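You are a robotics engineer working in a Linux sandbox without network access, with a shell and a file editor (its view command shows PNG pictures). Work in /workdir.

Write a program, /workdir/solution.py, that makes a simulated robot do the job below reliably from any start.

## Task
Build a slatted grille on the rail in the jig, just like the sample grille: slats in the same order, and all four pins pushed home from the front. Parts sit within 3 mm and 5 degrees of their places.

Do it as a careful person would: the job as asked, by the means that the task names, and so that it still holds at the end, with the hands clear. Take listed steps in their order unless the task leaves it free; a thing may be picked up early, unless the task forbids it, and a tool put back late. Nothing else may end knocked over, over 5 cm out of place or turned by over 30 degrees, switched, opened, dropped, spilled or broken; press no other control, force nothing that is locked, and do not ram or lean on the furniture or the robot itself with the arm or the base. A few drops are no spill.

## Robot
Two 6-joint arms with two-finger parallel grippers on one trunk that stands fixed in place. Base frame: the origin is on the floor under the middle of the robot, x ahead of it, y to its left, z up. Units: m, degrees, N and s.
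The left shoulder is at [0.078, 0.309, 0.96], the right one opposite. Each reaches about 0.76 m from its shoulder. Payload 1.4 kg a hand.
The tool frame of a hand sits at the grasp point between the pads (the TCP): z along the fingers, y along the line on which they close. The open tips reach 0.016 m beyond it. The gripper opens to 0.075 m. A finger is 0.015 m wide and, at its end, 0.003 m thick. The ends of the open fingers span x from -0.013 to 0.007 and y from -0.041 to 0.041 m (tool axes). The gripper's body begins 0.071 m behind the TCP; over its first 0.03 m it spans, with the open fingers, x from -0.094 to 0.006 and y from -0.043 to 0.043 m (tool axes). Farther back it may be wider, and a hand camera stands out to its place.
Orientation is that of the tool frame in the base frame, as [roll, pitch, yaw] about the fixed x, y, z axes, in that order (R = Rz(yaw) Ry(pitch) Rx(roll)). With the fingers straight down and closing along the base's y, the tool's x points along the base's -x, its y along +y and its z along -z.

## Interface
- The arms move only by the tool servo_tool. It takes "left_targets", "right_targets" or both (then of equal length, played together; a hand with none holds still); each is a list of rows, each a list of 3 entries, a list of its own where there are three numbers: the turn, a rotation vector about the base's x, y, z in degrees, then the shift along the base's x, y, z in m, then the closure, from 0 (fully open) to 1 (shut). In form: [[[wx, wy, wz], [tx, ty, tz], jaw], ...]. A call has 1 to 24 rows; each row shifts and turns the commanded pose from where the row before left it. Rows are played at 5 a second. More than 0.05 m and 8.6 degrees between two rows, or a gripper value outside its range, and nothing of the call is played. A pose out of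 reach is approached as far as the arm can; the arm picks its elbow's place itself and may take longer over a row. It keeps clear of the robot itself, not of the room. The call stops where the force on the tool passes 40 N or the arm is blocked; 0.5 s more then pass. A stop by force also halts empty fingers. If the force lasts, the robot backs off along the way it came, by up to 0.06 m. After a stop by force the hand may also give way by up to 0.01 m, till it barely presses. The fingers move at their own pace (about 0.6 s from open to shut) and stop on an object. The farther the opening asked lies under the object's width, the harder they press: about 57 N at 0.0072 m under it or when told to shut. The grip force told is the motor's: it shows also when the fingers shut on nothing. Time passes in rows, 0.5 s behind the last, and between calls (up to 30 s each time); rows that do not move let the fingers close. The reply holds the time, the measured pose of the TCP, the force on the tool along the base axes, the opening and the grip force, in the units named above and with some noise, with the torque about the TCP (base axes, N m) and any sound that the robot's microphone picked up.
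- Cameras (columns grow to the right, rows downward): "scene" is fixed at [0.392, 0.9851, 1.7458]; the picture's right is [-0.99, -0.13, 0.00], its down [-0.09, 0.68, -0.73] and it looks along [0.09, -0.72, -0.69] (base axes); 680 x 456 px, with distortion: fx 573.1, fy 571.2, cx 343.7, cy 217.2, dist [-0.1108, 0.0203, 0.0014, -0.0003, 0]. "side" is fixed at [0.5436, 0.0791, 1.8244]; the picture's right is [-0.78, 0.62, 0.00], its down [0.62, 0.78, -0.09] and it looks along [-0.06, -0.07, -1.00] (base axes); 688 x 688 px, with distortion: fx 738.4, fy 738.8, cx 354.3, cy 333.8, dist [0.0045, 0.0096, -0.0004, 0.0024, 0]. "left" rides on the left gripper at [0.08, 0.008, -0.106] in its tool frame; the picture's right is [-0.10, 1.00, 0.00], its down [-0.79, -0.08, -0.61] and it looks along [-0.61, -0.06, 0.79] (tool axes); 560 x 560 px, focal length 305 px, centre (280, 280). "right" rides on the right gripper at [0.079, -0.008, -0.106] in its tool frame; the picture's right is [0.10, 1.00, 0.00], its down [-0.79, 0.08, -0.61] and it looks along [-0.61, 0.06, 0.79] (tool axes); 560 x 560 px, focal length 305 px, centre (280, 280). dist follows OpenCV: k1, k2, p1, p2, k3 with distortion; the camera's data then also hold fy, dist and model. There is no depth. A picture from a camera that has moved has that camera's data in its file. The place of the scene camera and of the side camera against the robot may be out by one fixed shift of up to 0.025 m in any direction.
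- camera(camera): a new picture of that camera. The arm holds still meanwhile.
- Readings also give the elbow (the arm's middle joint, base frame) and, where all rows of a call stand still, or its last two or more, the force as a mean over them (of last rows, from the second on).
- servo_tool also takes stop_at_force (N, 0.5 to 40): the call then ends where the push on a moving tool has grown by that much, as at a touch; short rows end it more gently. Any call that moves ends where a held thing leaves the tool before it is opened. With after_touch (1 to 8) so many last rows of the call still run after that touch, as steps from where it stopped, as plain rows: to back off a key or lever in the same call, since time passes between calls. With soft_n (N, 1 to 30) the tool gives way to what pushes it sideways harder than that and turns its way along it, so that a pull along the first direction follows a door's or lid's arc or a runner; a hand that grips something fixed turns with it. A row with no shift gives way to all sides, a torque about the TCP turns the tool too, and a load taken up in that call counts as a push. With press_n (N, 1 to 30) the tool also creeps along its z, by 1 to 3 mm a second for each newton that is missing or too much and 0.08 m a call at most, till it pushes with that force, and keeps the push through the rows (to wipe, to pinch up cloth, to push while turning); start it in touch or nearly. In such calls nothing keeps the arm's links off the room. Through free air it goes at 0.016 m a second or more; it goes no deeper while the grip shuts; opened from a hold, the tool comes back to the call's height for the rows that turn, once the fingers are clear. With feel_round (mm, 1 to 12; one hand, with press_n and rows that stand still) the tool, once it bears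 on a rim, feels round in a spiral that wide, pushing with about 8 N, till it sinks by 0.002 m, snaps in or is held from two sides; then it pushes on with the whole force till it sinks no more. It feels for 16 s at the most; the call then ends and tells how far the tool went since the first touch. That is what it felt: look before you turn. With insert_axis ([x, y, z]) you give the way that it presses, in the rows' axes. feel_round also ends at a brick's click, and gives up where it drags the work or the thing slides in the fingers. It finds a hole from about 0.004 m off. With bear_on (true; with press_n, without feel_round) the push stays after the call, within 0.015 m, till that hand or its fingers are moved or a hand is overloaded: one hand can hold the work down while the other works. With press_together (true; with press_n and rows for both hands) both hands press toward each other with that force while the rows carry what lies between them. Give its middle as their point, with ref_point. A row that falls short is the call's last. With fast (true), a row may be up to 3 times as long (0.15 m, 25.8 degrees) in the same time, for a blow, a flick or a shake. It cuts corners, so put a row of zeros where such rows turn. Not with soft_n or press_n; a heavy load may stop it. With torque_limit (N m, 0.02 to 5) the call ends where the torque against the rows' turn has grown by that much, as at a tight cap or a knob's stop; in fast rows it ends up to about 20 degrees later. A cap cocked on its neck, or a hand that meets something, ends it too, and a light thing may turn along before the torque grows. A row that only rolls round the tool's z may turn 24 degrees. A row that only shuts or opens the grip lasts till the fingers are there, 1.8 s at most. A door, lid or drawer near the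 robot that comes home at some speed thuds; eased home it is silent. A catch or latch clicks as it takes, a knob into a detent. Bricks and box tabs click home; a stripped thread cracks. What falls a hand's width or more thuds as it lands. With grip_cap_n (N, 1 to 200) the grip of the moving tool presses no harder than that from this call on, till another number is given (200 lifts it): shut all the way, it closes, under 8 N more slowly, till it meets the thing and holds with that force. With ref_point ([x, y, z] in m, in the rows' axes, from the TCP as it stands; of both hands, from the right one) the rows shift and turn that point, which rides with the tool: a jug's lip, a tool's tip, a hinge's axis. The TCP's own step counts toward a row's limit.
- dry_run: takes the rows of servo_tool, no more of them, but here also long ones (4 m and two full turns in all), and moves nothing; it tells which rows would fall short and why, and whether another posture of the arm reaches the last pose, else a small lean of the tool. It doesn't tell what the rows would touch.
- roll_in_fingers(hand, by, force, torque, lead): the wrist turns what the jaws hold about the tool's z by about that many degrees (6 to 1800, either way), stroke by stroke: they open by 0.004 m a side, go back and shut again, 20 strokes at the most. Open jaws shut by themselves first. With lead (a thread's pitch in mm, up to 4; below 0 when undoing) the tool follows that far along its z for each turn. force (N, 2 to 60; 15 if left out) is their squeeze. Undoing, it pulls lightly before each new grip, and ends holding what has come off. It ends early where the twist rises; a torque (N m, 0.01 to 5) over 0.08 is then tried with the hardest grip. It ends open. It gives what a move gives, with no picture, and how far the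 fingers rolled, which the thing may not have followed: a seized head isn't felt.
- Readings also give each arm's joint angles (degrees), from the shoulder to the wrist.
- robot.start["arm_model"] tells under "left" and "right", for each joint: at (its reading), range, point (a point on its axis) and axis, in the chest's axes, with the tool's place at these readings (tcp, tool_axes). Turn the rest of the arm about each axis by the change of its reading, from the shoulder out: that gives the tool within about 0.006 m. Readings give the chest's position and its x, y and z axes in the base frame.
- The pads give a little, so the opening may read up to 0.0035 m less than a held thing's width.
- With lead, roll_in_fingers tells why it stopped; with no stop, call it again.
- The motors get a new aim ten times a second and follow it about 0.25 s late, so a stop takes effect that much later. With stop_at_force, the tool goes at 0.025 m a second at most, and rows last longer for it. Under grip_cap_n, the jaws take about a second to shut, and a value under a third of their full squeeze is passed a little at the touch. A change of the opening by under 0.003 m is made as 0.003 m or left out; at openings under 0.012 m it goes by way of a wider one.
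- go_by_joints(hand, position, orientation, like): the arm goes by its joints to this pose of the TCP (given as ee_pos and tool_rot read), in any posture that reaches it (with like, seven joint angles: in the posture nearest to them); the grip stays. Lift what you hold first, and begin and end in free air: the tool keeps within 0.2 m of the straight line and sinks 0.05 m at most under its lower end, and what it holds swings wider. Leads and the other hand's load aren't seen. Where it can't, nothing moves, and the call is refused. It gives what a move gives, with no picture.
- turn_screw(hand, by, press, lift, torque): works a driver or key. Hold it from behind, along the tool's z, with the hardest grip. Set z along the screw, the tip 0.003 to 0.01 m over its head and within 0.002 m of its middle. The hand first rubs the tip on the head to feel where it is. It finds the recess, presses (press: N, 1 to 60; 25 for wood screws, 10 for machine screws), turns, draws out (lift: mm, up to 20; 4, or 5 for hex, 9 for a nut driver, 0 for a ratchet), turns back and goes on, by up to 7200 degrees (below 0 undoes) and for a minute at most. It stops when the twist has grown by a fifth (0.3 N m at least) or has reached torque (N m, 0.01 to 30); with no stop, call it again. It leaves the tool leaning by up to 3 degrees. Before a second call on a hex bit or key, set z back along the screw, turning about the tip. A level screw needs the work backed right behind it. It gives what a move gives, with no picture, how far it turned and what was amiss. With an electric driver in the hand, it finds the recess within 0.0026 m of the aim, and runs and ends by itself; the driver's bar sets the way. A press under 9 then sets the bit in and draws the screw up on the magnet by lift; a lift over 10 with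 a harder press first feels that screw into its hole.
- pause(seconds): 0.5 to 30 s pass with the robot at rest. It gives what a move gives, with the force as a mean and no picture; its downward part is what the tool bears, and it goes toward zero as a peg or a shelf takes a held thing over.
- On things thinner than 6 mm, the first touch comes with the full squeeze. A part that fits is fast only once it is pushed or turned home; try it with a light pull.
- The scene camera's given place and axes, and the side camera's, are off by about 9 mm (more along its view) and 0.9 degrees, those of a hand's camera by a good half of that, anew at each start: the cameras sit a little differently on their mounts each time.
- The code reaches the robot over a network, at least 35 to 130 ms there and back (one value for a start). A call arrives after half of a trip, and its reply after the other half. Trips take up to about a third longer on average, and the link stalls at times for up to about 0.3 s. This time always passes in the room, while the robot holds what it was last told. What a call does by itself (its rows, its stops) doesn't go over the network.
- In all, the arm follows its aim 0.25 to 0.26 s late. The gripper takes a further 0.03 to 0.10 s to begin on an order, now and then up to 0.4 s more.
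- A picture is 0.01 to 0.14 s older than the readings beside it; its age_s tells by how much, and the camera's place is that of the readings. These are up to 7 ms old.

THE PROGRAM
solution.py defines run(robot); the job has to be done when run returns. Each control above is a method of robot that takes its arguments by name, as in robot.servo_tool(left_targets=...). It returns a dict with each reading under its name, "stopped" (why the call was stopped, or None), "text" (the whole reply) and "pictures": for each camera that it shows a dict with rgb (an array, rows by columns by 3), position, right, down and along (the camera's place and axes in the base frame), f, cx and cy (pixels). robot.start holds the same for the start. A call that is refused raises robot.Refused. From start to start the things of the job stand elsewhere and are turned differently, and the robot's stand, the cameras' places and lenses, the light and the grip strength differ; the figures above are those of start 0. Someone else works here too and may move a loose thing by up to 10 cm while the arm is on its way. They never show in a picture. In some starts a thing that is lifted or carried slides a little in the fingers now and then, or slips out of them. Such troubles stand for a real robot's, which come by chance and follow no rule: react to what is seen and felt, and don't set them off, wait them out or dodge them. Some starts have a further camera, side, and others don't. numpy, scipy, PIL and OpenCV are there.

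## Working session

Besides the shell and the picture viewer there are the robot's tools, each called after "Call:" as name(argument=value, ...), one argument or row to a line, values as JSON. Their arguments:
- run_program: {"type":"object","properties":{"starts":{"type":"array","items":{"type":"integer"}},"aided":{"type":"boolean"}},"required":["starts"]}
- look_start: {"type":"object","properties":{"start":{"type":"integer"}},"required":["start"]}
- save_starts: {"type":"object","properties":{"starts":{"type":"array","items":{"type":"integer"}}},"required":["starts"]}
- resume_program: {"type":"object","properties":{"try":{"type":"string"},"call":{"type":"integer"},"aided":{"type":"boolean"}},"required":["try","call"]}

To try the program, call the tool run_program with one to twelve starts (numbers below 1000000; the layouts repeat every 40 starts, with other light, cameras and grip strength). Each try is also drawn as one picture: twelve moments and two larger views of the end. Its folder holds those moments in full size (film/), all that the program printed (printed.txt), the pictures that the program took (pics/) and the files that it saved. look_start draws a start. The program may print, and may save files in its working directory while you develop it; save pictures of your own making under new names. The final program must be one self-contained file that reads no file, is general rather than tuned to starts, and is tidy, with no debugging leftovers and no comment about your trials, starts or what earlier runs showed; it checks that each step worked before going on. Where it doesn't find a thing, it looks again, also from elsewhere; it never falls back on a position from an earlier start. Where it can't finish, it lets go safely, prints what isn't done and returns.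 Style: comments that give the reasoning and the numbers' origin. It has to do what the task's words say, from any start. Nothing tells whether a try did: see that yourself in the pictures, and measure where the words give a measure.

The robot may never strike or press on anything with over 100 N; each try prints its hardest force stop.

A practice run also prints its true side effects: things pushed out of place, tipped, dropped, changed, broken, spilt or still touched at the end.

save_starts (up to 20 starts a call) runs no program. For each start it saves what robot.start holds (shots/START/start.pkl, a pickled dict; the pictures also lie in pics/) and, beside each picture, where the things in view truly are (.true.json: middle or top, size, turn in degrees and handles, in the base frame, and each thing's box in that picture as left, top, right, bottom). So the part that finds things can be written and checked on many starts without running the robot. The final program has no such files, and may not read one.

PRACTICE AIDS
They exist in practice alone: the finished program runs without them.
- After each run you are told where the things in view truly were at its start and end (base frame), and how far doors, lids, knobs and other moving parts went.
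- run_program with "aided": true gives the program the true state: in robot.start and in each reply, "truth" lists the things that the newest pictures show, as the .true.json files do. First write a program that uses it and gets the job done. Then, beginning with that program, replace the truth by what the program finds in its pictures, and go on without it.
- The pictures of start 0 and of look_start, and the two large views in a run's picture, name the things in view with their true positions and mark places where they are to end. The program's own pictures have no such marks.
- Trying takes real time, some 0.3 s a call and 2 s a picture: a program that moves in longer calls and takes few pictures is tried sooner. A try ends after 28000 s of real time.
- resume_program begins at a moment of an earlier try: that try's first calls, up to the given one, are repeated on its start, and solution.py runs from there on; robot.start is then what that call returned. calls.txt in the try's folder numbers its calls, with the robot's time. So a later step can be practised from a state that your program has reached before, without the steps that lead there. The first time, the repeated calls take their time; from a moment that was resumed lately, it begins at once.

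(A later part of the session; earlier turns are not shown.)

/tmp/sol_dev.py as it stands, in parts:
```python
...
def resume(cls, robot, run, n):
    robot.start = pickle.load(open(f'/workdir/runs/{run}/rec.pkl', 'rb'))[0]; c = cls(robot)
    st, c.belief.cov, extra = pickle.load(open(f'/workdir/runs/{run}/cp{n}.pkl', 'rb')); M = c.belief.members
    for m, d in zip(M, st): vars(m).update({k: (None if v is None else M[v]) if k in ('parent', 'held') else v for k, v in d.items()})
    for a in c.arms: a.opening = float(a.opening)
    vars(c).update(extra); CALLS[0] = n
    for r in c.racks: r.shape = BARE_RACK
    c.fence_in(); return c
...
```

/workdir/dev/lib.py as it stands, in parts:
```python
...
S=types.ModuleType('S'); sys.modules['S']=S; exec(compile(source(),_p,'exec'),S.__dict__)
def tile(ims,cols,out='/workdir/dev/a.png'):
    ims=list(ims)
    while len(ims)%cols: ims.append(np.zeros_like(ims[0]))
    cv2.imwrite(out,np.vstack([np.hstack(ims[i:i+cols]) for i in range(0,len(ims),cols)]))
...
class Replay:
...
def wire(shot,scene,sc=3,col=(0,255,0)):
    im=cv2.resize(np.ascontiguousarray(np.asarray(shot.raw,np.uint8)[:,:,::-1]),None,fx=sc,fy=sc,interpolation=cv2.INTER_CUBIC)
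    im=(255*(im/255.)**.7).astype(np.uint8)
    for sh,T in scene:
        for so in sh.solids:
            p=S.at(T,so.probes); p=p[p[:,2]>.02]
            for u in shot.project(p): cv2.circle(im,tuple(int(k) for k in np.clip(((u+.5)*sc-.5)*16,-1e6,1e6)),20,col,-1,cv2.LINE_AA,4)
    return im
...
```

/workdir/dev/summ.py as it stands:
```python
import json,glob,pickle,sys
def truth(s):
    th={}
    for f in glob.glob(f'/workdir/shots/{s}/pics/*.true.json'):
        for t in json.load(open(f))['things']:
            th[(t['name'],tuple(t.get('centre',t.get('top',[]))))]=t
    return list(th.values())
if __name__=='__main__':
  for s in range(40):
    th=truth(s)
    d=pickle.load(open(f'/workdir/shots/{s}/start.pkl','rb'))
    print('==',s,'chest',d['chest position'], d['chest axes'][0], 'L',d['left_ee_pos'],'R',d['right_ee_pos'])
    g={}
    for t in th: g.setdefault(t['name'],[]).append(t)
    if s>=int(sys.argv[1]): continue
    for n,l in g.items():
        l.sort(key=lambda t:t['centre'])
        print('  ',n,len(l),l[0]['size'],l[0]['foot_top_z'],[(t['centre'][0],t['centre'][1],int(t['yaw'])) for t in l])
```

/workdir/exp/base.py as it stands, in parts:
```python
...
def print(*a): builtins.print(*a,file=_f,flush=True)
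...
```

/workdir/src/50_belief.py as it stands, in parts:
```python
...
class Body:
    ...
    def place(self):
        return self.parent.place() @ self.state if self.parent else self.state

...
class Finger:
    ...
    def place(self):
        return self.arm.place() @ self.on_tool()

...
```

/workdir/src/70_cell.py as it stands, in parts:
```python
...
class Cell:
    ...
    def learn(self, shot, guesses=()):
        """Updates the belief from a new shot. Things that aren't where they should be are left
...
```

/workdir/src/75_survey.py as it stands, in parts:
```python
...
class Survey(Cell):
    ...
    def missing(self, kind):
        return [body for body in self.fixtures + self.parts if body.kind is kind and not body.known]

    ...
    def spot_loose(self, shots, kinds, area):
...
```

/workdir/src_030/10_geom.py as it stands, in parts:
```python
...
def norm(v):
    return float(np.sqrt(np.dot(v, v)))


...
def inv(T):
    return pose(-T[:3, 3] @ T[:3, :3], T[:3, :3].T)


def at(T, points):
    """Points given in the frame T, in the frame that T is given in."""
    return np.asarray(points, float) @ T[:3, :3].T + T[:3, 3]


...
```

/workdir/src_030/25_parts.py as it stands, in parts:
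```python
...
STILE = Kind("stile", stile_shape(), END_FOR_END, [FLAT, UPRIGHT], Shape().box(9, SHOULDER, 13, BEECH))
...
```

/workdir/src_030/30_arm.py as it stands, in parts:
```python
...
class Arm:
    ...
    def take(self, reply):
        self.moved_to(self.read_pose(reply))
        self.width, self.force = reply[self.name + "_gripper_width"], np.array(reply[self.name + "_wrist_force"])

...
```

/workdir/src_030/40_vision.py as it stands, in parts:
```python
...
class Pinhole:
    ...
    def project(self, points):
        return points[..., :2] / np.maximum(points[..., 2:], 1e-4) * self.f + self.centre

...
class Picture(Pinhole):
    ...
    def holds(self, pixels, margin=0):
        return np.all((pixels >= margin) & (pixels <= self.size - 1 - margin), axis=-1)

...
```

```bash
cd /workdir && cat > dev/astray.py <<'EOF'
from lib import *
from S import *
import time
run,cp,last,kind=sys.argv[1],int(sys.argv[2]),int(sys.argv[3]),getattr(S,sys.argv[4])
R=Replay(run); c=S.resume(S.Job,R,run,cp)
c.take=lambda r:[a.take(r) for a in c.arms]
p=[p for p in c.parts if p.kind is kind and p.built and p.home[1,3]>0][0] if kind is STILE else c.missing(kind)[0]
p.known=p.built=False; near=p.place()[:2,3]
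shots=[]
for sh in R.shots(c,cp,last):
    c.learn(sh); q=at(inv(sh.place()),np.r_[near,.8]); ok=q[2]>.1 and sh.holds(sh.project(q),40)
    if ok: shots.append(sh); print(S.CALLS[0],sh.arm.name,sh.place()[:3,3].round(2))
# the four most different
sel=[shots[0]]
while len(sel)<4: sel.append(max(shots,key=lambda s:min(norm((s.place()-t.place())[:3,3]) for t in sel)))
t=time.time(); c.spot_loose(sel,[kind],np.array([near-.25,near+.25])); print('t',time.time()-t,p.known,p.place().round(3))
print(''.join(l for l in open('out.txt') if 'opt' in l or 'part' in l))
tile([cv2.resize(wire(s,[(p.shape,inv(s.place())@p.place())],2)[::-1,::-1],(560,560),interpolation=cv2.INTER_AREA) for s in sel],4,f'/workdir/dev/{sys.argv[5]}.png')
EOF
./py dev/astray.py 030_start126 114 146 STILE a & ./py dev/astray.py 030_start129 112 146 STILE b > /tmp/b.txt 2>&1 & ./py dev/astray.py 030_start125 991 1000 PIN c > /tmp/c.txt 2>&1; wait; cat /tmp/b.txt /tmp/c.txt; python3 -c "
import cv2,numpy as np
cv2.imwrite('dev/a.png',np.vstack([cv2.imread(f'dev/{k}.png') for k in 'ab'])[::1,::1])"
```

```text
127 right [0.27 0.01 0.85]
128 left [0.29 0.18 0.8 ]
133 left [0.28 0.21 0.82]
134 right [0.28 0.03 0.83]
138 left [0.49 0.17 1.26]
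145 left [0.49 0.17 1.26]
t 5.128012657165527 False [[ 1.    -0.     0.005  0.543]
 [ 0.005  0.    -1.     0.157]
 [ 0.     1.     0.     0.909]
 [ 0.     0.     0.     1.   ]]
[146]   opt stile [0.67 0.94 0.4  0.19] [0.678 0.093 0.749]
[146]   opt stile [0.67 0.94 0.4  0.19] [0.679 0.093 0.749]
[146]   opt stile [0.6  0.79 0.4  0.19] [0.674 0.094 0.753]
[146]   opt stile [0.61 0.82 0.4  0.18] [0.673 0.095 0.753]

115 right [ 0.35 -0.28  0.91]
119 right [ 0.35 -0.28  0.91]
123 left [0.33 0.26 0.88]
130 left [0.33 0.24 0.85]
135 right [ 0.42 -0.07  1.24]
142 right [ 0.42 -0.07  1.24]
t 4.670500040054321 False [[ 1.     0.    -0.002  0.535]
 [-0.002 -0.    -1.     0.106]
 [-0.     1.    -0.     0.909]
 [ 0.     0.     0.     1.   ]]

994 left [0.37 0.01 0.98]
996 right [ 0.51 -0.14  1.05]
998 left [0.33 0.13 0.97]
t 3.4570186138153076 False [[ 0.     0.004 -1.     0.584]
 [-0.     1.     0.004 -0.07 ]
 [ 1.     0.     0.     0.809]
 [ 0.     0.     0.     1.   ]]
```

View /workdir/dev/a.png

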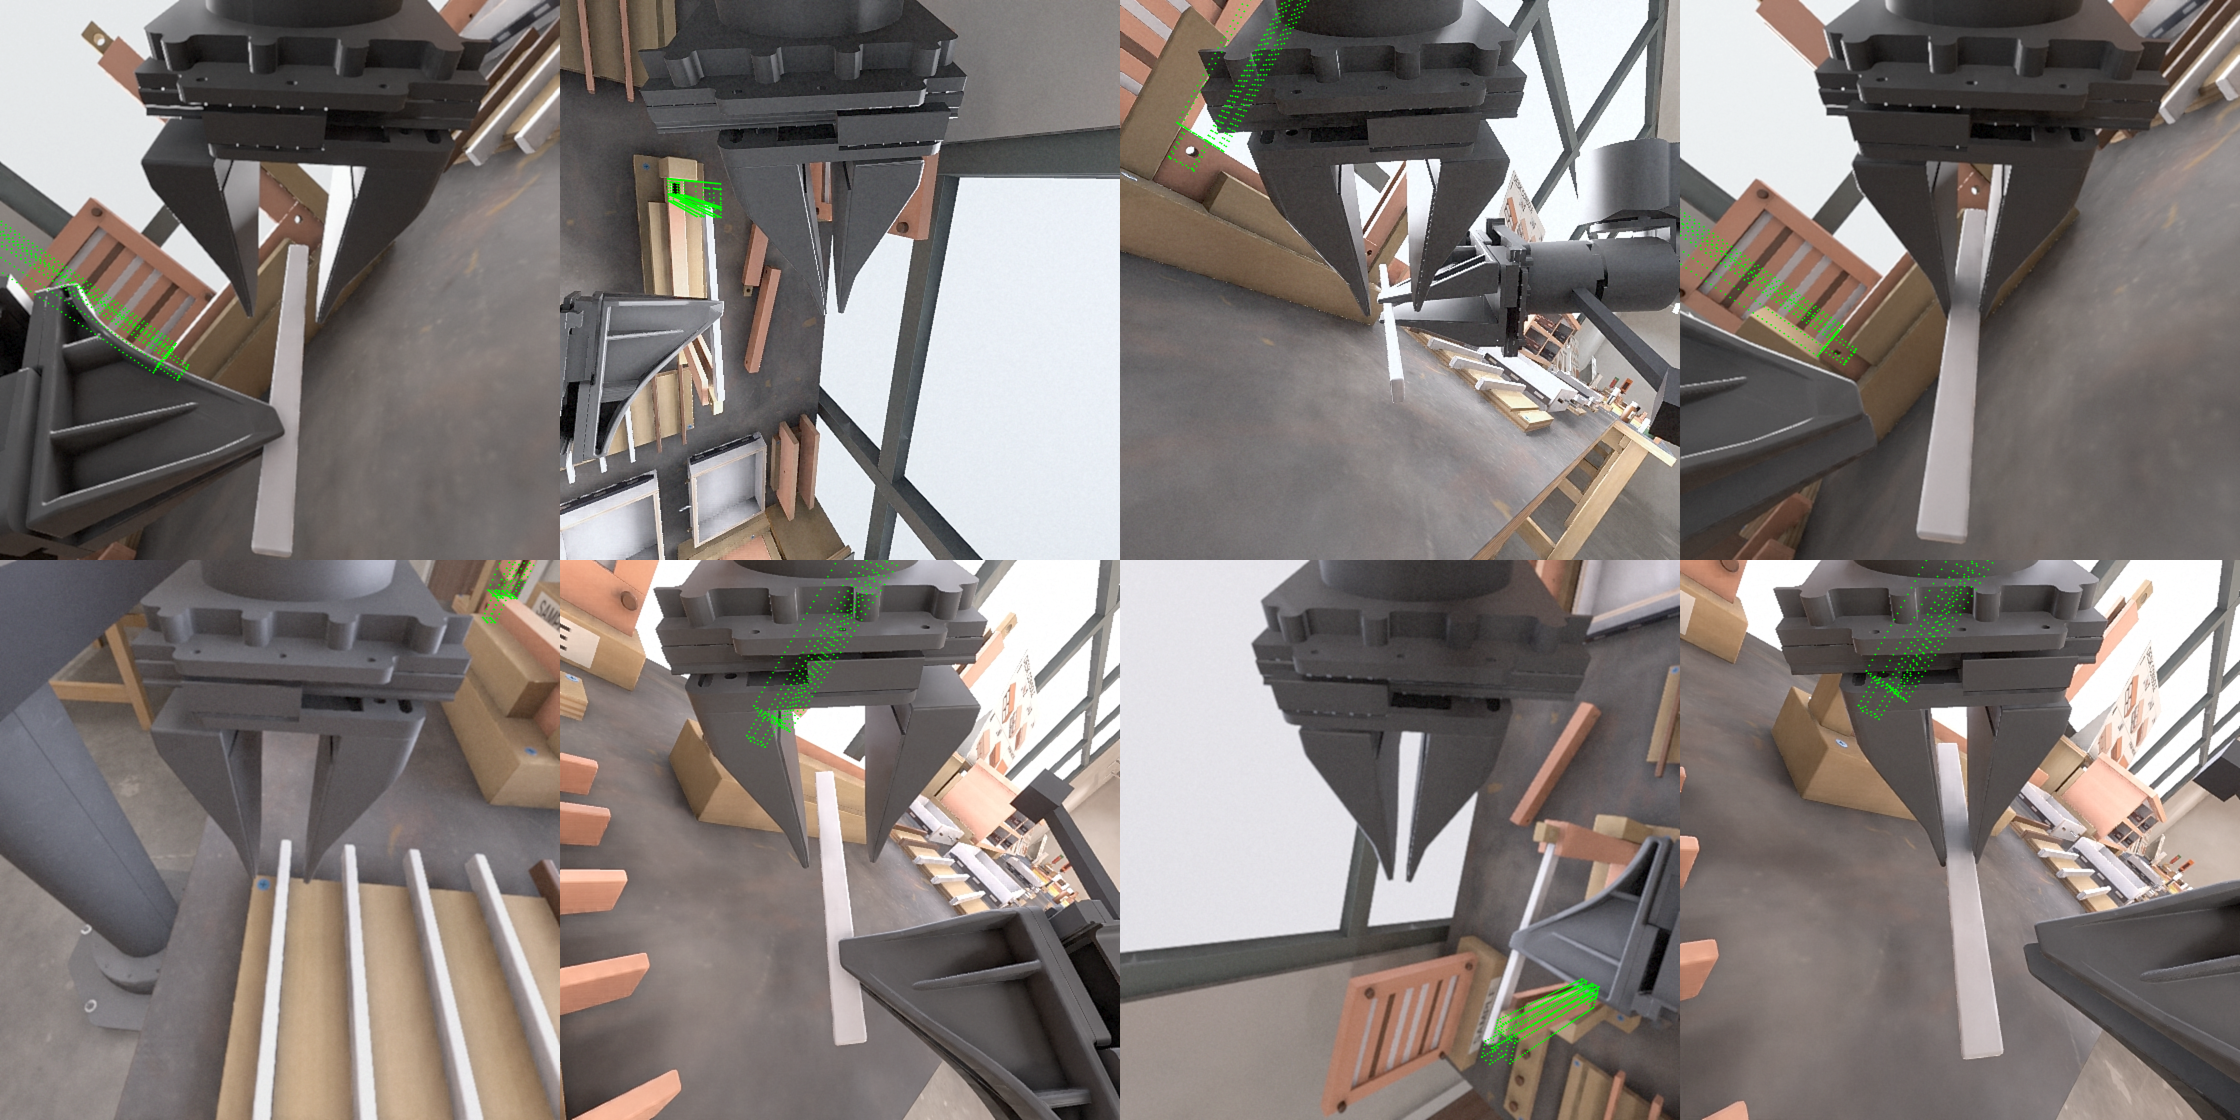

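```bash
cd /workdir && nproc; for n in 0 2 3 17 28 5 7 9; do (OMP_NUM_THREADS=1 timeout 560 ./py dev/dry.py $n 2>&1 | tail -4) & done; wait; cat exp/stiles.py; cat build.py; cat sm
```

```text
2
28 [0.595 0.07 ] ok 18 328 s 1542 pass 16 drag 1 []
5 [0.595 0.02 ] ok 18 338 s 1502 pass 14 drag 2 ['no way to pick up the top rail bring>fetch>take_up>draw_near']
3 [0.545 0.07 ] ok 18 339 s 1450 pass 14 drag 0 []
0 [0.595 0.02 ] ok 18 343 s 1450 pass 14 drag 0 []
9 [0.545 0.02 ] ok 18 369 s 1510 pass 16 drag 0 []
2 [ 0.445 -0.03 ] ok 18 394 s 1401 pass 12 drag 0 []
17 [0.495 0.02 ] ok 18 397 s 1455 pass 13 drag 1 []
7 [ 0.445 -0.03 ] ok 18 405 s 1395 pass 12 drag 0 []
def main(robot):
    class Watch:
        start, Refused, last = robot.start, robot.Refused, []
        camera = staticmethod(lambda **k: robot.camera(**k))
        def servo_tool(s, **k):
            r = robot.servo_tool(**k)
            if s.on:
                T = robot.robot.camera(camera='scene').get('truth', [])
                now = [(t['name'], t['centre'], t.get('tilt'), t.get('turn')) for t in T if 'stile' in t['name'] or 'rail' in t['name']]
                log('TRUTH', [e for e in now if e not in s.last]); s.last = now
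            return r
    w = Watch(); w.on = False
    job = Job(w)
    job.persist(job.find_fixtures); job.persist(job.find_parts); w.on = True
    for side in (1, -1): job.persist(job.add, STILE, stile_place(side), job.set_stile)
run = main
#!/usr/bin/env python3
# build.py            -> development build (logs, overlays)
# build.py final      -> tidy build
# build.py exp/x.py   -> development build with an experiment's run()
import glob,sys
src=''.join(open(f).read() for f in sorted(glob.glob('/workdir/src/*.py')))
arg=sys.argv[1] if len(sys.argv)>1 else None
if arg=='final': src=''.join(l for l in src.splitlines(True) if '#DBG' not in l)
else: src+=open('/workdir/dev/dbg.py').read()+(open(arg).read() if arg else '')+'\nrun = dev(run)\n'
open('/workdir/solution.py','w').write(src); compile(src,'solution.py','exec')
#!/usr/bin/env python3
# one short paragraph for each try of a run: pecks per seek, troubles, pushes
import sys,glob,re
for f in sorted(glob.glob(f'/workdir/runs/{sys.argv[1]}*/out.txt')):
    out=[]; pk=[]; L=open(f).read().splitlines(); last=''
    for l in L:
        m=re.match(r'\[(\d+)\] +(\w+) ?(.*)',l)
        if not m: continue
        n,t,r=m.groups()
        if t=='PECK':
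            k=int(r.split()[0])
            if k==0: pk.append(1)
            else: pk[-1]=k+1
        elif t=='PROUD': last=r
        elif t=='PUSH': pk.append('P')
        elif t=='DRAG': pk.append('D')
        elif t=='SINK' and r[0]!='1': pk.append('S')
        elif t=='SET': out.append(r[:2]+':'+','.join(map(str,pk))); pk=[]
        elif t=='TROUBLE': out.append(f'<{n} '+r.replace('the ','').replace('is not where it was','LOST')+'>')
    print(f.split('/')[-2],' '.join(out),'|',L[-1][:100])
```

```bash
cd /workdir && ./build.py
```

```text
(no output)
```

Call:
run_program(
  starts=[126,129,137,148,163,174,175,176,178,179,181,184],
)

```text
start 126: the program ran to its end; ended at 3836 s after 1722 calls; force stops 1, the hardest at 40 N; side effects: none; picture: runs/033_start126/film.png
truly, at the start (base frame, m): grille stile middle [0.361, 0.119, 0.749], turned -7.0 degrees; grille stile middle [0.441, 0.059, 0.749], turned 10.0 degrees; white slat middle [0.355, -0.2, 0.754], turned -90.0 degrees; beech slat middle [0.355, 0.34, 0.758], turned -90.0 degrees; walnut slat middle [0.507, -0.2, 0.754], turned -90.0 degrees; beech slat middle [0.393, 0.34, 0.758], turned -90.0 degrees; white slat middle [0.393, -0.2, 0.754], turned -90.0 degrees; beech slat middle [0.431, 0.34, 0.758], turned -90.0 degrees; white slat middle [0.431, -0.2, 0.754], turned -90.0 degrees; beech slat middle [0.469, 0.34, 0.758], turned -90.0 degrees; walnut slat middle [0.545, -0.2, 0.754], turned -90.0 degrees; beech slat middle [0.507, 0.34, 0.758], turned -90.0 degrees; white slat middle [0.469, -0.2, 0.754], turned -90.0 degrees; top grille rail middle [0.68, -0.064, 0.756], turned -99.0 degrees; walnut pin middle [0.62, 0.408, 0.757], turned -90.0 degrees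; walnut pin middle [0.62, 0.363, 0.757], turned -90.0 degrees
truly, at the end (base frame, m): grille stile middle [0.546, 0.157, 0.909], turned -90.0 degrees; grille stile middle [0.545, -0.017, 0.909], turned 90.0 degrees; white slat middle [0.545, 0.07, 0.826], turned -90.0 degrees; beech slat middle [0.545, 0.07, 0.843], turned -90.0 degrees; walnut slat middle [0.545, 0.07, 0.859], turned 90.0 degrees; beech slat middle [0.545, 0.07, 0.876], turned 90.0 degrees; white slat middle [0.545, 0.07, 0.892], turned -90.0 degrees; beech slat middle [0.546, 0.07, 0.908], turned -90.0 degrees; white slat middle [0.546, 0.07, 0.925], turned -90.0 degrees; beech slat middle [0.546, 0.07, 0.941], turned -90.0 degrees; walnut slat middle [0.546, 0.07, 0.958], turned 90.0 degrees; beech slat middle [0.546, 0.07, 0.974], turned -90.0 degrees; white slat middle [0.545, 0.07, 0.991], turned -90.0 degrees; top grille rail middle [0.545, 0.07, 1.015], turned -90.0 degrees; walnut pin middle [0.54, -0.019, 0.809], turned 93.0 degrees; walnut pin middle [0.541, -0.019, 1.01], turned 85.0 degrees
The grille is built.

start 129: the program ran to its end; ended at 1927 s after 956 calls; force stops 0; side effects: none; picture: runs/033_start129/film.png
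truly, at the start (base frame, m): grille stile middle [0.356, 0.007, 0.749], turned 6.0 degrees; grille stile middle [0.437, 0.066, 0.749], turned 15.0 degrees; white slat middle [0.355, -0.25, 0.754], turned -90.0 degrees; beech slat middle [0.355, 0.29, 0.758], turned -90.0 degrees; walnut slat middle [0.507, -0.25, 0.754], turned -90.0 degrees; beech slat middle [0.393, 0.29, 0.758], turned -90.0 degrees; white slat middle [0.393, -0.25, 0.754], turned -90.0 degrees; beech slat middle [0.431, 0.29, 0.758], turned -90.0 degrees; white slat middle [0.431, -0.25, 0.754], turned -90.0 degrees; beech slat middle [0.469, 0.29, 0.758], turned -90.0 degrees; walnut slat middle [0.545, -0.25, 0.754], turned -90.0 degrees; beech slat middle [0.507, 0.29, 0.758], turned -90.0 degrees; white slat middle [0.469, -0.25, 0.754], turned -90.0 degrees; top grille rail middle [0.682, -0.178, 0.756], turned 68.0 degrees; walnut pin middle [0.62, 0.358, 0.757], turned -90.0 degrees; walnut pin middle [0.62, 0.313, 0.757], turned -90.0 degrees
truly, at the end (base frame, m): grille stile middle [0.545, 0.107, 0.909], turned -90.0 degrees; grille stile middle [0.546, -0.067, 0.909], turned 90.0 degrees; white slat middle [0.545, 0.02, 0.826], turned -90.0 degrees; beech slat middle [0.545, 0.02, 0.843], turned -90.0 degrees; walnut slat middle [0.545, 0.019, 0.859], turned 90.0 degrees; beech slat middle [0.545, 0.02, 0.876], turned -90.0 degrees; white slat middle [0.545, 0.02, 0.892], turned -90.0 degrees; beech slat middle [0.545, 0.02, 0.908], turned -90.0 degrees; white slat middle [0.545, 0.019, 0.925], turned -90.0 degrees; beech slat middle [0.545, 0.019, 0.941], turned -90.0 degrees; walnut slat middle [0.545, 0.019, 0.958], turned -90.0 degrees; beech slat middle [0.545, 0.019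, 0.974], turned -90.0 degrees; white slat middle [0.545, 0.019, 0.991], turned 90.0 degrees; top grille rail middle [0.545, 0.02, 1.015], turned 90.0 degrees; walnut pin middle [0.54, -0.069, 0.809], turned -91.0 degrees; walnut pin middle [0.54, -0.069, 1.01], turned -79.0 degrees
The grille is built.

start 137: the program ran to its end; ended at 2151 s after 1004 calls; force stops 0; side effects: none; picture: runs/033_start137/film.png
truly, at the start (base frame, m): grille stile middle [0.304, 0.042, 0.749], turned -12.0 degrees; grille stile middle [0.415, -0.002, 0.749], turned -1.0 degrees; white slat middle [0.305, -0.25, 0.754], turned -90.0 degrees; beech slat middle [0.305, 0.29, 0.758], turned -90.0 degrees; walnut slat middle [0.457, -0.25, 0.754], turned -90.0 degrees; beech slat middle [0.343, 0.29, 0.758], turned -90.0 degrees; white slat middle [0.343, -0.25, 0.754], turned -90.0 degrees; beech slat middle [0.381, 0.29, 0.758], turned -90.0 degrees; white slat middle [0.381, -0.25, 0.754], turned -90.0 degrees; beech slat middle [0.419, 0.29, 0.758], turned -90.0 degrees; walnut slat middle [0.495, -0.25, 0.754], turned -90.0 degrees; beech slat middle [0.457, 0.29, 0.758], turned -90.0 degrees; white slat middle [0.419, -0.25, 0.754], turned -90.0 degrees; top grille rail middle [0.709, -0.12, 0.756], turned -62.0 degrees; walnut pin middle [0.57, 0.358, 0.757], turned -90.0 degrees; walnut pin middle [0.57, 0.313, 0.757], turned -90.0 degrees
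truly, at the end (base frame, m): grille stile middle [0.495, 0.107, 0.909], turned -90.0 degrees; grille stile middle [0.496, -0.067, 0.909], turned 90.0 degrees; white slat middle [0.495, 0.02, 0.826], turned -90.0 degrees; beech slat middle [0.495, 0.02, 0.843], turned -90.0 degrees; walnut slat middle [0.495, 0.021, 0.859], turned 90.0 degrees; beech slat middle [0.495, 0.02, 0.876], turned -90.0 degrees; white slat middle [0.495, 0.02, 0.892], turned -90.0 degrees; beech slat middle [0.495, 0.02, 0.908], turned -90.0 degrees; white slat middle [0.495, 0.02, 0.925], turned -90.0 degrees; beech slat middle [0.495, 0.02, 0.941], turned 90.0 degrees; walnut slat middle [0.495, 0.02, 0.958], turned 90.0 degrees; beech slat middle [0.495, 0.02, 0.974], turned -90.0 degrees; white slat middle [0.495, 0.02, 0.991], turned 90.0 degrees; top grille rail middle [0.495, 0.02, 1.015], turned -90.0 degrees; walnut pin middle [0.49, 0.108, 0.809], turned 101.0 degrees; walnut pin middle [0.491, -0.07, 1.01], turned 93.0 degrees
The grille is built.

start 148: the program ran to its end; ended at 3616 s after 1592 calls; force stops 2, the hardest at 41 N; side effects: none; picture: runs/033_start148/film.png
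truly, at the start (base frame, m): grille stile middle [0.409, 0.054, 0.749], turned 7.0 degrees; grille stile middle [0.519, 0.081, 0.749], turned -2.0 degrees; white slat middle [0.405, -0.2, 0.754], turned -90.0 degrees; beech slat middle [0.376, 0.347, 0.743], turned -90.0 degrees; walnut slat middle [0.557, -0.2, 0.754], turned -90.0 degrees; beech slat middle [0.443, 0.34, 0.758], turned -90.0 degrees; white slat middle [0.443, -0.2, 0.754], turned -90.0 degrees; beech slat middle [0.481, 0.34, 0.758], turned -90.0 degrees; white slat middle [0.481, -0.2, 0.754], turned -90.0 degrees; beech slat middle [0.519, 0.34, 0.758], turned -90.0 degrees; walnut slat middle [0.595, -0.2, 0.754], turned -90.0 degrees; beech slat middle [0.557, 0.34, 0.758], turned -90.0 degrees; white slat middle [0.519, -0.2, 0.754], turned -90.0 degrees; top grille rail middle [0.725, -0.175, 0.756], turned -103.0 degrees; walnut pin middle [0.67, 0.408, 0.757], turned -90.0 degrees; walnut pin middle [0.67, 0.363, 0.757], turned -90.0 degrees
truly, at the end (base frame, m): grille stile middle [0.595, 0.157, 0.909], turned -90.0 degrees; grille stile middle [0.595, -0.017, 0.909], turned 90.0 degrees; white slat middle [0.595, 0.07, 0.826], turned -90.0 degrees; beech slat middle [0.595, 0.07, 0.843], turned 90.0 degrees; walnut slat middle [0.595, 0.07, 0.859], turned 90.0 degrees; beech slat middle [0.595, 0.07, 0.876], turned 90.0 degrees; white slat middle [0.595, 0.07, 0.892], turned -90.0 degrees; beech slat middle [0.595, 0.071, 0.908], turned -90.0 degrees; white slat middle [0.595, 0.071, 0.925], turned -90.0 degrees; beech slat middle [0.595, 0.071, 0.941], turned -90.0 degrees; walnut slat middle [0.595, 0.071, 0.958], turned -90.0 degrees; beech slat middle [0.595, 0.071,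 0.974], turned -90.0 degrees; white slat middle [0.595, 0.071, 0.991], turned -90.0 degrees; top grille rail middle [0.595, 0.07, 1.015], turned -90.0 degrees; walnut pin middle [0.591, 0.16, 1.01], turned 90.0 degrees; walnut pin middle [0.591, -0.019, 1.01], turned 79.0 degrees
The grille is built.

start 163: the program ran to its end; ended at 2625 s after 1203 calls; force stops 0; side effects: none; picture: runs/033_start163/film.png
truly, at the start (base frame, m): grille stile middle [0.347, 0.115, 0.749], turned -10.0 degrees; grille stile middle [0.426, 0.104, 0.749], turned -8.0 degrees; white slat middle [0.355, -0.2, 0.754], turned -90.0 degrees; beech slat middle [0.355, 0.34, 0.758], turned -90.0 degrees; walnut slat middle [0.507, -0.2, 0.754], turned -90.0 degrees; beech slat middle [0.393, 0.34, 0.758], turned -90.0 degrees; white slat middle [0.393, -0.2, 0.754], turned -90.0 degrees; beech slat middle [0.431, 0.34, 0.758], turned -90.0 degrees; white slat middle [0.431, -0.2, 0.754], turned -90.0 degrees; beech slat middle [0.469, 0.34, 0.758], turned -90.0 degrees; walnut slat middle [0.545, -0.2, 0.754], turned -90.0 degrees; beech slat middle [0.507, 0.34, 0.758], turned -90.0 degrees; white slat middle [0.469, -0.2, 0.754], turned -90.0 degrees; top grille rail middle [0.721, -0.151, 0.756], turned -121.0 degrees; walnut pin middle [0.62, 0.407, 0.757], turned -90.0 degrees; walnut pin middle [0.62, 0.362, 0.757], turned -90.0 degrees
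truly, at the end (base frame, m): grille stile middle [0.545, 0.157, 0.909], turned -90.0 degrees; grille stile middle [0.546, -0.017, 0.909], turned 90.0 degrees; white slat middle [0.545, 0.07, 0.826], turned -90.0 degrees; beech slat middle [0.546, 0.07, 0.843], turned -90.0 degrees; walnut slat middle [0.546, 0.07, 0.859], turned 90.0 degrees; beech slat middle [0.546, 0.07, 0.876], turned -90.0 degrees; white slat middle [0.546, 0.07, 0.892], turned -90.0 degrees; beech slat middle [0.546, 0.07, 0.908], turned -90.0 degrees; white slat middle [0.546, 0.071, 0.925], turned -90.0 degrees; beech slat middle [0.546, 0.07, 0.941], turned -90.0 degrees; walnut slat middle [0.546, 0.07, 0.958], turned -90.0 degrees; beech slat middle [0.546, 0.07, 0.974], turned -90.0 degrees; white slat middle [0.545, 0.07, 0.991], turned 90.0 degrees; top grille rail middle [0.546, 0.07, 1.015], turned -90.0 degrees; walnut pin middle [0.539, -0.019, 0.809], turned -90.0 degrees; walnut pin middle [0.54, 0.159, 0.809], turned 87.0 degrees
The grille is built.

start 174: the program ran to its end; ended at 2007 s after 1011 calls; force stops 0; side effects: none; picture: runs/033_start174/film.png
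truly, at the start (base frame, m): grille stile middle [0.414, 0.031, 0.749], turned -7.0 degrees; grille stile middle [0.495, 0.018, 0.749], turned -5.0 degrees; white slat middle [0.405, -0.3, 0.754], turned -90.0 degrees; beech slat middle [0.405, 0.24, 0.758], turned -90.0 degrees; walnut slat middle [0.557, -0.3, 0.754], turned -90.0 degrees; beech slat middle [0.443, 0.24, 0.758], turned -90.0 degrees; white slat middle [0.443, -0.3, 0.754], turned -90.0 degrees; beech slat middle [0.481, 0.24, 0.758], turned -90.0 degrees; white slat middle [0.481, -0.3, 0.754], turned -90.0 degrees; beech slat middle [0.519, 0.24, 0.758], turned -90.0 degrees; walnut slat middle [0.595, -0.3, 0.754], turned -90.0 degrees; beech slat middle [0.557, 0.24, 0.758], turned -90.0 degrees; white slat middle [0.519, -0.3, 0.754], turned -90.0 degrees; top grille rail middle [0.738, -0.251, 0.756], turned -74.0 degrees; walnut pin middle [0.67, 0.308, 0.757], turned -90.0 degrees; walnut pin middle [0.67, 0.263, 0.757], turned -90.0 degrees
truly, at the end (base frame, m): grille stile middle [0.594, 0.058, 0.909], turned -90.0 degrees; grille stile middle [0.596, -0.116, 0.909], turned 90.0 degrees; white slat middle [0.595, -0.029, 0.826], turned -90.0 degrees; beech slat middle [0.595, -0.029, 0.843], turned -90.0 degrees; walnut slat middle [0.595, -0.029, 0.859], turned 90.0 degrees; beech slat middle [0.595, -0.03, 0.876], turned -90.0 degrees; white slat middle [0.595, -0.028, 0.892], turned 90.0 degrees; beech slat middle [0.595, -0.029, 0.908], turned 90.0 degrees; white slat middle [0.595, -0.028, 0.925], turned 90.0 degrees; beech slat middle [0.595, -0.029, 0.941], turned -90.0 degrees; walnut slat middle [0.595, -0.028, 0.958], turned 90.0 degrees; beech slat middle [0.595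, -0.029, 0.974], turned -90.0 degrees; white slat middle [0.595, -0.028, 0.991], turned 91.0 degrees; top grille rail middle [0.595, -0.029, 1.015], turned -90.0 degrees; walnut pin middle [0.59, 0.059, 0.809], turned 87.0 degrees; walnut pin middle [0.59, -0.118, 0.809], turned 85.0 degrees
The grille is built.

start 175: the program ran to its end; ended at 1913 s after 946 calls; force stops 0; side effects: none; picture: runs/033_start175/film.png
truly, at the start (base frame, m): grille stile middle [0.256, 0.025, 0.749], turned 5.0 degrees; grille stile middle [0.332, -0.015, 0.749], turned -13.0 degrees; white slat middle [0.255, -0.25, 0.754], turned -90.0 degrees; beech slat middle [0.255, 0.29, 0.758], turned -90.0 degrees; walnut slat middle [0.407, -0.25, 0.754], turned -90.0 degrees; beech slat middle [0.293, 0.29, 0.758], turned -90.0 degrees; white slat middle [0.293, -0.25, 0.754], turned -90.0 degrees; beech slat middle [0.331, 0.29, 0.758], turned -90.0 degrees; white slat middle [0.331, -0.25, 0.754], turned -90.0 degrees; beech slat middle [0.369, 0.29, 0.758], turned -90.0 degrees; walnut slat middle [0.445, -0.25, 0.754], turned -90.0 degrees; beech slat middle [0.407, 0.29, 0.758], turned -90.0 degrees; white slat middle [0.369, -0.25, 0.754], turned -90.0 degrees; top grille rail middle [0.622, -0.145, 0.756], turned -107.0 degrees; walnut pin middle [0.52, 0.358, 0.757], turned -90.0 degrees; walnut pin middle [0.52, 0.313, 0.757], turned -90.0 degrees
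truly, at the end (base frame, m): grille stile middle [0.445, 0.107, 0.91], turned -90.0 degrees; grille stile middle [0.445, -0.067, 0.909], turned 90.0 degrees; white slat middle [0.445, 0.02, 0.826], turned 90.0 degrees; beech slat middle [0.445, 0.02, 0.843], turned -90.0 degrees; walnut slat middle [0.445, 0.02, 0.859], turned 90.0 degrees; beech slat middle [0.445, 0.02, 0.876], turned -90.0 degrees; white slat middle [0.445, 0.02, 0.892], turned -90.0 degrees; beech slat middle [0.445, 0.02, 0.908], turned -90.0 degrees; white slat middle [0.445, 0.02, 0.925], turned -90.0 degrees; beech slat middle [0.445, 0.02, 0.941], turned 90.0 degrees; walnut slat middle [0.445, 0.019, 0.958], turned -90.0 degrees; beech slat middle [0.445, 0.019, 0.974], turned -91.0 degrees; white slat middle [0.445, 0.02, 0.991], turned 89.0 degrees; top grille rail middle [0.445, 0.02, 1.015], turned 90.0 degrees; walnut pin middle [0.441, 0.109, 1.01], turned -90.0 degrees; walnut pin middle [0.44, -0.07, 1.01], turned -80.0 degrees
The grille is built.

start 176: the program ran to its end; ended at 2269 s after 1099 calls; force stops 0; side effects: none; picture: runs/033_start176/film.png
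truly, at the start (base frame, m): grille stile middle [0.413, 0.031, 0.749], turned -2.0 degrees; grille stile middle [0.518, -0.085, 0.749], turned -2.0 degrees; white slat middle [0.405, -0.3, 0.754], turned -90.0 degrees; beech slat middle [0.405, 0.24, 0.758], turned -90.0 degrees; walnut slat middle [0.557, -0.3, 0.754], turned -90.0 degrees; beech slat middle [0.443, 0.24, 0.758], turned -90.0 degrees; white slat middle [0.443, -0.3, 0.754], turned -90.0 degrees; beech slat middle [0.481, 0.24, 0.758], turned -90.0 degrees; white slat middle [0.481, -0.3, 0.754], turned -90.0 degrees; beech slat middle [0.519, 0.24, 0.758], turned -90.0 degrees; walnut slat middle [0.595, -0.3, 0.754], turned -90.0 degrees; beech slat middle [0.557, 0.24, 0.758], turned -90.0 degrees; white slat middle [0.519, -0.3, 0.754], turned -90.0 degrees; top grille rail middle [0.799, -0.284, 0.756], turned -59.0 degrees; walnut pin middle [0.67, 0.307, 0.757], turned -90.0 degrees; walnut pin middle [0.67, 0.262, 0.757], turned -90.0 degrees
truly, at the end (base frame, m): grille stile middle [0.595, 0.057, 0.909], turned -90.0 degrees; grille stile middle [0.596, -0.117, 0.909], turned 90.0 degrees; white slat middle [0.595, -0.03, 0.826], turned -90.0 degrees; beech slat middle [0.595, -0.03, 0.843], turned -90.0 degrees; walnut slat middle [0.595, -0.03, 0.859], turned 90.0 degrees; beech slat middle [0.595, -0.031, 0.876], turned -90.0 degrees; white slat middle [0.595, -0.031, 0.892], turned 90.0 degrees; beech slat middle [0.595, -0.03, 0.908], turned 90.0 degrees; white slat middle [0.595, -0.031, 0.925], turned 90.0 degrees; beech slat middle [0.595, -0.031, 0.941], turned -90.0 degrees; walnut slat middle [0.595, -0.031, 0.958], turned 90.0 degrees; beech slat middle [0.595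, -0.031, 0.974], turned -90.0 degrees; white slat middle [0.595, -0.031, 0.991], turned -90.0 degrees; top grille rail middle [0.595, -0.03, 1.015], turned 90.0 degrees; walnut pin middle [0.591, -0.119, 0.809], turned -90.0 degrees; walnut pin middle [0.59, 0.059, 0.809], turned 90.0 degrees
The grille is built.

start 178: the program ran to its end; ended at 1845 s after 941 calls; force stops 0; side effects: none; picture: runs/033_start178/film.png
truly, at the start (base frame, m): grille stile middle [0.379, 0.073, 0.749], turned -2.0 degrees; grille stile middle [0.443, 0.066, 0.749], turned -9.0 degrees; white slat middle [0.405, -0.2, 0.754], turned -90.0 degrees; beech slat middle [0.405, 0.34, 0.758], turned -90.0 degrees; walnut slat middle [0.557, -0.2, 0.754], turned -90.0 degrees; beech slat middle [0.443, 0.34, 0.758], turned -90.0 degrees; white slat middle [0.443, -0.2, 0.754], turned -90.0 degrees; beech slat middle [0.481, 0.34, 0.758], turned -90.0 degrees; white slat middle [0.481, -0.2, 0.754], turned -90.0 degrees; beech slat middle [0.519, 0.34, 0.758], turned -90.0 degrees; walnut slat middle [0.595, -0.2, 0.754], turned -90.0 degrees; beech slat middle [0.557, 0.34, 0.758], turned -90.0 degrees; white slat middle [0.519, -0.2, 0.754], turned -90.0 degrees; top grille rail middle [0.731, -0.137, 0.756], turned 84.0 degrees; walnut pin middle [0.67, 0.408, 0.757], turned -90.0 degrees; walnut pin middle [0.67, 0.363, 0.757], turned -90.0 degrees
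truly, at the end (base frame, m): grille stile middle [0.595, 0.157, 0.909], turned -90.0 degrees; grille stile middle [0.596, -0.017, 0.909], turned 90.0 degrees; white slat middle [0.595, 0.07, 0.826], turned -90.0 degrees; beech slat middle [0.595, 0.069, 0.843], turned -90.0 degrees; walnut slat middle [0.595, 0.07, 0.859], turned 90.0 degrees; beech slat middle [0.595, 0.07, 0.876], turned 90.0 degrees; white slat middle [0.595, 0.07, 0.892], turned -90.0 degrees; beech slat middle [0.595, 0.07, 0.908], turned -90.0 degrees; white slat middle [0.595, 0.07, 0.925], turned -90.0 degrees; beech slat middle [0.595, 0.07, 0.941], turned -90.0 degrees; walnut slat middle [0.595, 0.07, 0.958], turned -90.0 degrees; beech slat middle [0.595, 0.07, 0.974], turned 90.0 degrees; white slat middle [0.595, 0.07, 0.991], turned -90.0 degrees; top grille rail middle [0.595, 0.07, 1.015], turned 90.0 degrees; walnut pin middle [0.591, -0.019, 0.809], turned 90.0 degrees; walnut pin middle [0.59, 0.158, 1.01], turned 80.0 degrees
The grille is built.

start 179: the program ran to its end; ended at 1933 s after 922 calls; force stops 0; side effects: none; picture: runs/033_start179/film.png
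truly, at the start (base frame, m): grille stile middle [0.355, 0.019, 0.749], turned -8.0 degrees; grille stile middle [0.434, 0.049, 0.749], turned -3.0 degrees; white slat middle [0.355, -0.25, 0.754], turned -90.0 degrees; beech slat middle [0.355, 0.29, 0.758], turned -90.0 degrees; walnut slat middle [0.507, -0.25, 0.754], turned -90.0 degrees; beech slat middle [0.393, 0.29, 0.758], turned -90.0 degrees; white slat middle [0.393, -0.25, 0.754], turned -90.0 degrees; beech slat middle [0.431, 0.29, 0.758], turned -90.0 degrees; white slat middle [0.431, -0.25, 0.754], turned -90.0 degrees; beech slat middle [0.469, 0.29, 0.758], turned -90.0 degrees; walnut slat middle [0.545, -0.25, 0.754], turned -90.0 degrees; beech slat middle [0.507, 0.29, 0.758], turned -90.0 degrees; white slat middle [0.469, -0.25, 0.754], turned -90.0 degrees; top grille rail middle [0.704, -0.209, 0.756], turned -135.0 degrees; walnut pin middle [0.62, 0.358, 0.757], turned -90.0 degrees; walnut pin middle [0.62, 0.313, 0.757], turned -90.0 degrees
truly, at the end (base frame, m): grille stile middle [0.545, 0.107, 0.909], turned -90.0 degrees; grille stile middle [0.546, -0.067, 0.909], turned 90.0 degrees; white slat middle [0.545, 0.02, 0.826], turned -90.0 degrees; beech slat middle [0.545, 0.02, 0.843], turned -90.0 degrees; walnut slat middle [0.545, 0.019, 0.859], turned 90.0 degrees; beech slat middle [0.545, 0.02, 0.876], turned -90.0 degrees; white slat middle [0.545, 0.019, 0.892], turned -90.0 degrees; beech slat middle [0.545, 0.02, 0.908], turned 90.0 degrees; white slat middle [0.545, 0.019, 0.925], turned -90.0 degrees; beech slat middle [0.545, 0.02, 0.941], turned -90.0 degrees; walnut slat middle [0.546, 0.02, 0.958], turned -90.0 degrees; beech slat middle [0.546, 0.02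, 0.974], turned -90.0 degrees; white slat middle [0.546, 0.02, 0.991], turned -90.0 degrees; top grille rail middle [0.545, 0.02, 1.015], turned -90.0 degrees; walnut pin middle [0.541, -0.069, 0.809], turned 90.0 degrees; walnut pin middle [0.541, -0.069, 1.01], turned -79.0 degrees
The grille is built.

start 181: the program ran to its end; ended at 2149 s after 1037 calls; force stops 0; side effects: none; picture: runs/033_start181/film.png
truly, at the start (base frame, m): grille stile middle [0.255, 0.003, 0.749], turned -5.0 degrees; grille stile middle [0.315, -0.091, 0.749], turned 4.0 degrees; white slat middle [0.255, -0.3, 0.754], turned -90.0 degrees; beech slat middle [0.255, 0.24, 0.758], turned -90.0 degrees; walnut slat middle [0.407, -0.3, 0.754], turned -90.0 degrees; beech slat middle [0.293, 0.24, 0.758], turned -90.0 degrees; white slat middle [0.293, -0.3, 0.754], turned -90.0 degrees; beech slat middle [0.331, 0.24, 0.758], turned -90.0 degrees; white slat middle [0.331, -0.3, 0.754], turned -90.0 degrees; beech slat middle [0.369, 0.24, 0.758], turned -90.0 degrees; walnut slat middle [0.445, -0.3, 0.754], turned -90.0 degrees; beech slat middle [0.407, 0.24, 0.758], turned -90.0 degrees; white slat middle [0.369, -0.3, 0.754], turned -90.0 degrees; top grille rail middle [0.621, -0.291, 0.756], turned -63.0 degrees; walnut pin middle [0.52, 0.307, 0.757], turned -90.0 degrees; walnut pin middle [0.52, 0.262, 0.757], turned -90.0 degrees
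truly, at the end (base frame, m): grille stile middle [0.445, 0.057, 0.909], turned -90.0 degrees; grille stile middle [0.446, -0.117, 0.909], turned 90.0 degrees; white slat middle [0.445, -0.03, 0.826], turned -90.0 degrees; beech slat middle [0.445, -0.029, 0.843], turned -90.0 degrees; walnut slat middle [0.445, -0.03, 0.859], turned 90.0 degrees; beech slat middle [0.445, -0.029, 0.876], turned -90.0 degrees; white slat middle [0.445, -0.029, 0.892], turned -90.0 degrees; beech slat middle [0.445, -0.029, 0.908], turned -90.0 degrees; white slat middle [0.445, -0.029, 0.925], turned -90.0 degrees; beech slat middle [0.445, -0.029, 0.941], turned -89.0 degrees; walnut slat middle [0.445, -0.029, 0.958], turned -90.0 degrees; beech slat middle [0.445, -0.029, 0.974], turned -90.0 degrees; white slat middle [0.445, -0.029, 0.991], turned -90.0 degrees; top grille rail middle [0.445, -0.03, 1.015], turned 90.0 degrees; walnut pin middle [0.44, 0.059, 1.01], turned 101.0 degrees; walnut pin middle [0.441, -0.119, 1.01], turned 80.0 degrees
The grille is built.

start 184: the program ran to its end; ended at 2297 s after 1098 calls; force stops 0; side effects: none; picture: runs/033_start184/film.png
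truly, at the start (base frame, m): grille stile middle [0.322, -0.044, 0.749], turned -4.0 degrees; grille stile middle [0.375, -0.065, 0.749], turned -2.0 degrees; white slat middle [0.305, -0.3, 0.754], turned -90.0 degrees; beech slat middle [0.305, 0.24, 0.758], turned -90.0 degrees; walnut slat middle [0.457, -0.3, 0.754], turned -90.0 degrees; beech slat middle [0.343, 0.24, 0.758], turned -90.0 degrees; white slat middle [0.343, -0.3, 0.754], turned -90.0 degrees; beech slat middle [0.381, 0.24, 0.758], turned -90.0 degrees; white slat middle [0.381, -0.3, 0.754], turned -90.0 degrees; beech slat middle [0.419, 0.24, 0.758], turned -90.0 degrees; walnut slat middle [0.495, -0.3, 0.754], turned -90.0 degrees; beech slat middle [0.457, 0.24, 0.758], turned -90.0 degrees; white slat middle [0.419, -0.3, 0.754], turned -90.0 degrees; top grille rail middle [0.71, -0.196, 0.756], turned -86.0 degrees; walnut pin middle [0.57, 0.307, 0.757], turned -90.0 degrees; walnut pin middle [0.57, 0.262, 0.757], turned -90.0 degrees
truly, at the end (base frame, m): grille stile middle [0.495, 0.057, 0.909], turned -90.0 degrees; grille stile middle [0.496, -0.117, 0.909], turned 90.0 degrees; white slat middle [0.495, -0.03, 0.826], turned -90.0 degrees; beech slat middle [0.495, -0.03, 0.843], turned -90.0 degrees; walnut slat middle [0.495, -0.03, 0.859], turned 90.0 degrees; beech slat middle [0.496, -0.03, 0.876], turned -90.0 degrees; white slat middle [0.496, -0.03, 0.892], turned -90.0 degrees; beech slat middle [0.496, -0.03, 0.908], turned -90.0 degrees; white slat middle [0.496, -0.03, 0.925], turned -90.0 degrees; beech slat middle [0.496, -0.03, 0.941], turned -90.0 degrees; walnut slat middle [0.496, -0.03, 0.958], turned -90.0 degrees; beech slat middle [0.496,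 -0.03, 0.974], turned -90.0 degrees; white slat middle [0.496, -0.03, 0.991], turned -90.0 degrees; top grille rail middle [0.495, -0.03, 1.015], turned -90.0 degrees; walnut pin middle [0.491, -0.12, 1.01], turned -79.0 degrees; walnut pin middle [0.491, -0.119, 0.809], turned 90.0 degrees
The grille is built.
```

```bash
cd /workdir && cp -r src src_033 && ./sm 033
```

```text
033_start126 st:1 st:1 wh:1,1 be:1,1 wa:1,1 be:1,1 wh:2,2 be:1,1 wh:5,1 be:2,4 wa:18,5 be:10,1 wh:5,1 <816 top rail didn't go in advance>add>set_rail>seek> <888 top rail didn't go in advance>add>set_rail>seek> <965 top rail didn't go in advance>add>set_rail>seek> <1039 top rail didn't go in advance>add>set_rail>seek> <1121 top rail didn't go in advance>add>set_rail>seek> to:5,24,10,24,4,24,12,24,7,24,7,9 pi:P pi:P <1340 pin didn't go in advance>add>set_pin>thread> pi:P <1514 pin didn't go in advance>add>set_pin>thread> <1631 pin didn't go in advance>add>set_pin>thread> pi:P pi:P pi: pi: pi:P | [1722] real 6492 cpu 503 MB 340 began 03:52
033_start129 st:1 st:6 wh:1,1 be:2,1 wa:3,4 be:1,1 wh:3,1 be:2,1 wh:6,1 be:2,1 wa:3,9 be:1,1 wh:4,1 to:6,1 pi:P pi:P pi:P,P pi:P,P pi: pi: pi: pi: | [956] real 2768 cpu 310 MB 276 began 03:52
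033_start137 st:2 st:3 wh:1,1 be:2,1 wa:1,1 be:1,10 wh:1,1 be:5,2 wh:1,1 be:1,1 wa:1,1 be:5,1 wh:1,1 to:D,3,2 pi:P pi:P pi:P <952 out of left arm's reach thread>lead>glide>slide> pi:P pi: pi: pi: pi: | [1004] real 3124 cpu 359 MB 351 began 03:51
033_start148 st:2 st:3 wh:1,1 be:13,2 <342 walnut slat didn't go in advance>add>set_slat>seek> <397 walnut slat didn't go in advance>add>set_slat>seek> wa:24,24,5,2 be:2,1 wh:1,2 be:2,1 wh:4,1 <741 beech slat didn't go in advance>add>set_slat>seek> <750 stile LOST bring>undisturbed>proud>lose> <848 left arm was stopped on its way find_parts>search>view>travel> <849 left arm was stopped on its way find_again>search>view>travel> <875 left arm was stopped on its way find_again>search>view>travel> <900 left arm was stopped on its way find_again>search>view>travel> <901 left arm was stopped on its way find_again>search>view>travel> st:24 be:2,2 wa:1,1 be:5,2 wh:2,3 to:D,4,6 pi:P <1361 left hand met something fetch>take_up>pick>reach> pi:P pi:P pi:P pi: pi:P pi: pi: | [1592] real 4539 cpu 660 MB 746 began 03:51
033_start163 st:4 st:3 wh:3,3 be:1,1 wa:1,1 be:5,1 wh:3,1 be:1,1 wh:9,9 be:5,1 wa:1,4 be:3,1 wh:9,6 to:4,19 <929 pin didn't go in advance>add>set_pin>thread> pi:P pi:P pi:P pi:P pi: pi: pi: pi: | [1203] real 3891 cpu 380 MB 452 began 03:52
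033_start174 <42 stile LOST take_up>pick>hover_over>lose> st:1 st:1 wh:1,5 be:5,1 wa:1,1 be:2,2 wh:1,1 be:2,1 wh:1,1 be:1,1 wa:1,1 be:5,1 wh:1,1 to:D,D,5,1 pi:P pi:P pi:P pi:P pi: pi: pi: pi: | [1011] real 2678 cpu 290 MB 277 began 03:52
033_start175 st:1 st:1 wh:1,2 be:1,1 wa:6,2 be:1,1 wh:1,1 be:1,1 wh:1,2 be:1,1 wa:1,2 be:1,1 wh:1,3 to:3,1 pi:P pi:P pi:P,P pi:P pi: pi:P pi: pi: | [946] real 2731 cpu 330 MB 340 began 03:52
033_start176 st:2 st:1 wh:3,1 be:1,1 wa:1,1 be:2,1 wh:4,3 be:1,1 wh:2,6 be:1,1 wa:1,3 be:2,4 wh:1,1 to:D,D,1,6 <785 pin LOST fetch>take_up>pick>lose> pi:P pi:P pi:P pi:P pi: pi: pi: pi: | [1099] real 3114 cpu 319 MB 350 began 03:52
033_start178 st:2 st:1 wh:1,1 be:1,1 wa:1,1 be:1,1 wh:1,1 be:1,1 wh:1,1 be:1,1 wa:2,1 be:2,1 wh:1,1 to:7,4 pi:P pi:P pi:P pi:P pi: pi: pi: pi: | [941] real 2616 cpu 261 MB 269 began 03:51
033_start179 st:1 st:1 wh:1,1 be:1,1 wa:1,5 be:1,1 wh:1,1 be:2,1 wh:1,3 be:1,1 wa:1,1 be:1,1 wh:1,1 <682 top rail LOST fetch>take_up>pick>lose> to:9,4 pi:P pi:P pi:P pi:P pi: pi: pi: pi: | [922] real 2746 cpu 330 MB 285 began 03:52
033_start181 st:1 <93 stile LOST take_up>pick>hover_over>lose> st:1 wh:1,1 <182 left hand met something fetch>take_up>pick>reach> be:1,1 wa:4,1 be:1,1 wh:1,2 be:1,1 wh:4,4 be:1,1 wa:3,1 be:5,1 wh:1,1 <724 top rail LOST park>travel>play>lose> to:6,19 pi:P pi:P pi:P pi:P pi: pi: pi: pi: | [1037] real 3107 cpu 357 MB 457 began 03:52
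033_start184 st:1 st:1 wh:1,1 be:1,1 wa:1,1 <339 beech slat didn't go in advance>add>set_slat>seek> be:24,2,5 wh:1,5 be:2,1 wh:1,1 be:5,2 wa:1,1 be:1,1 wh:1,1 to:1,3 <894 pin didn't go in advance>add>set_pin>thread> pi:P pi:P pi:P pi:P pi: pi: pi: pi: | [1098] real 3333 cpu 414 MB 418 began 03:51
```

View /workdir/runs/033_start126/film.png

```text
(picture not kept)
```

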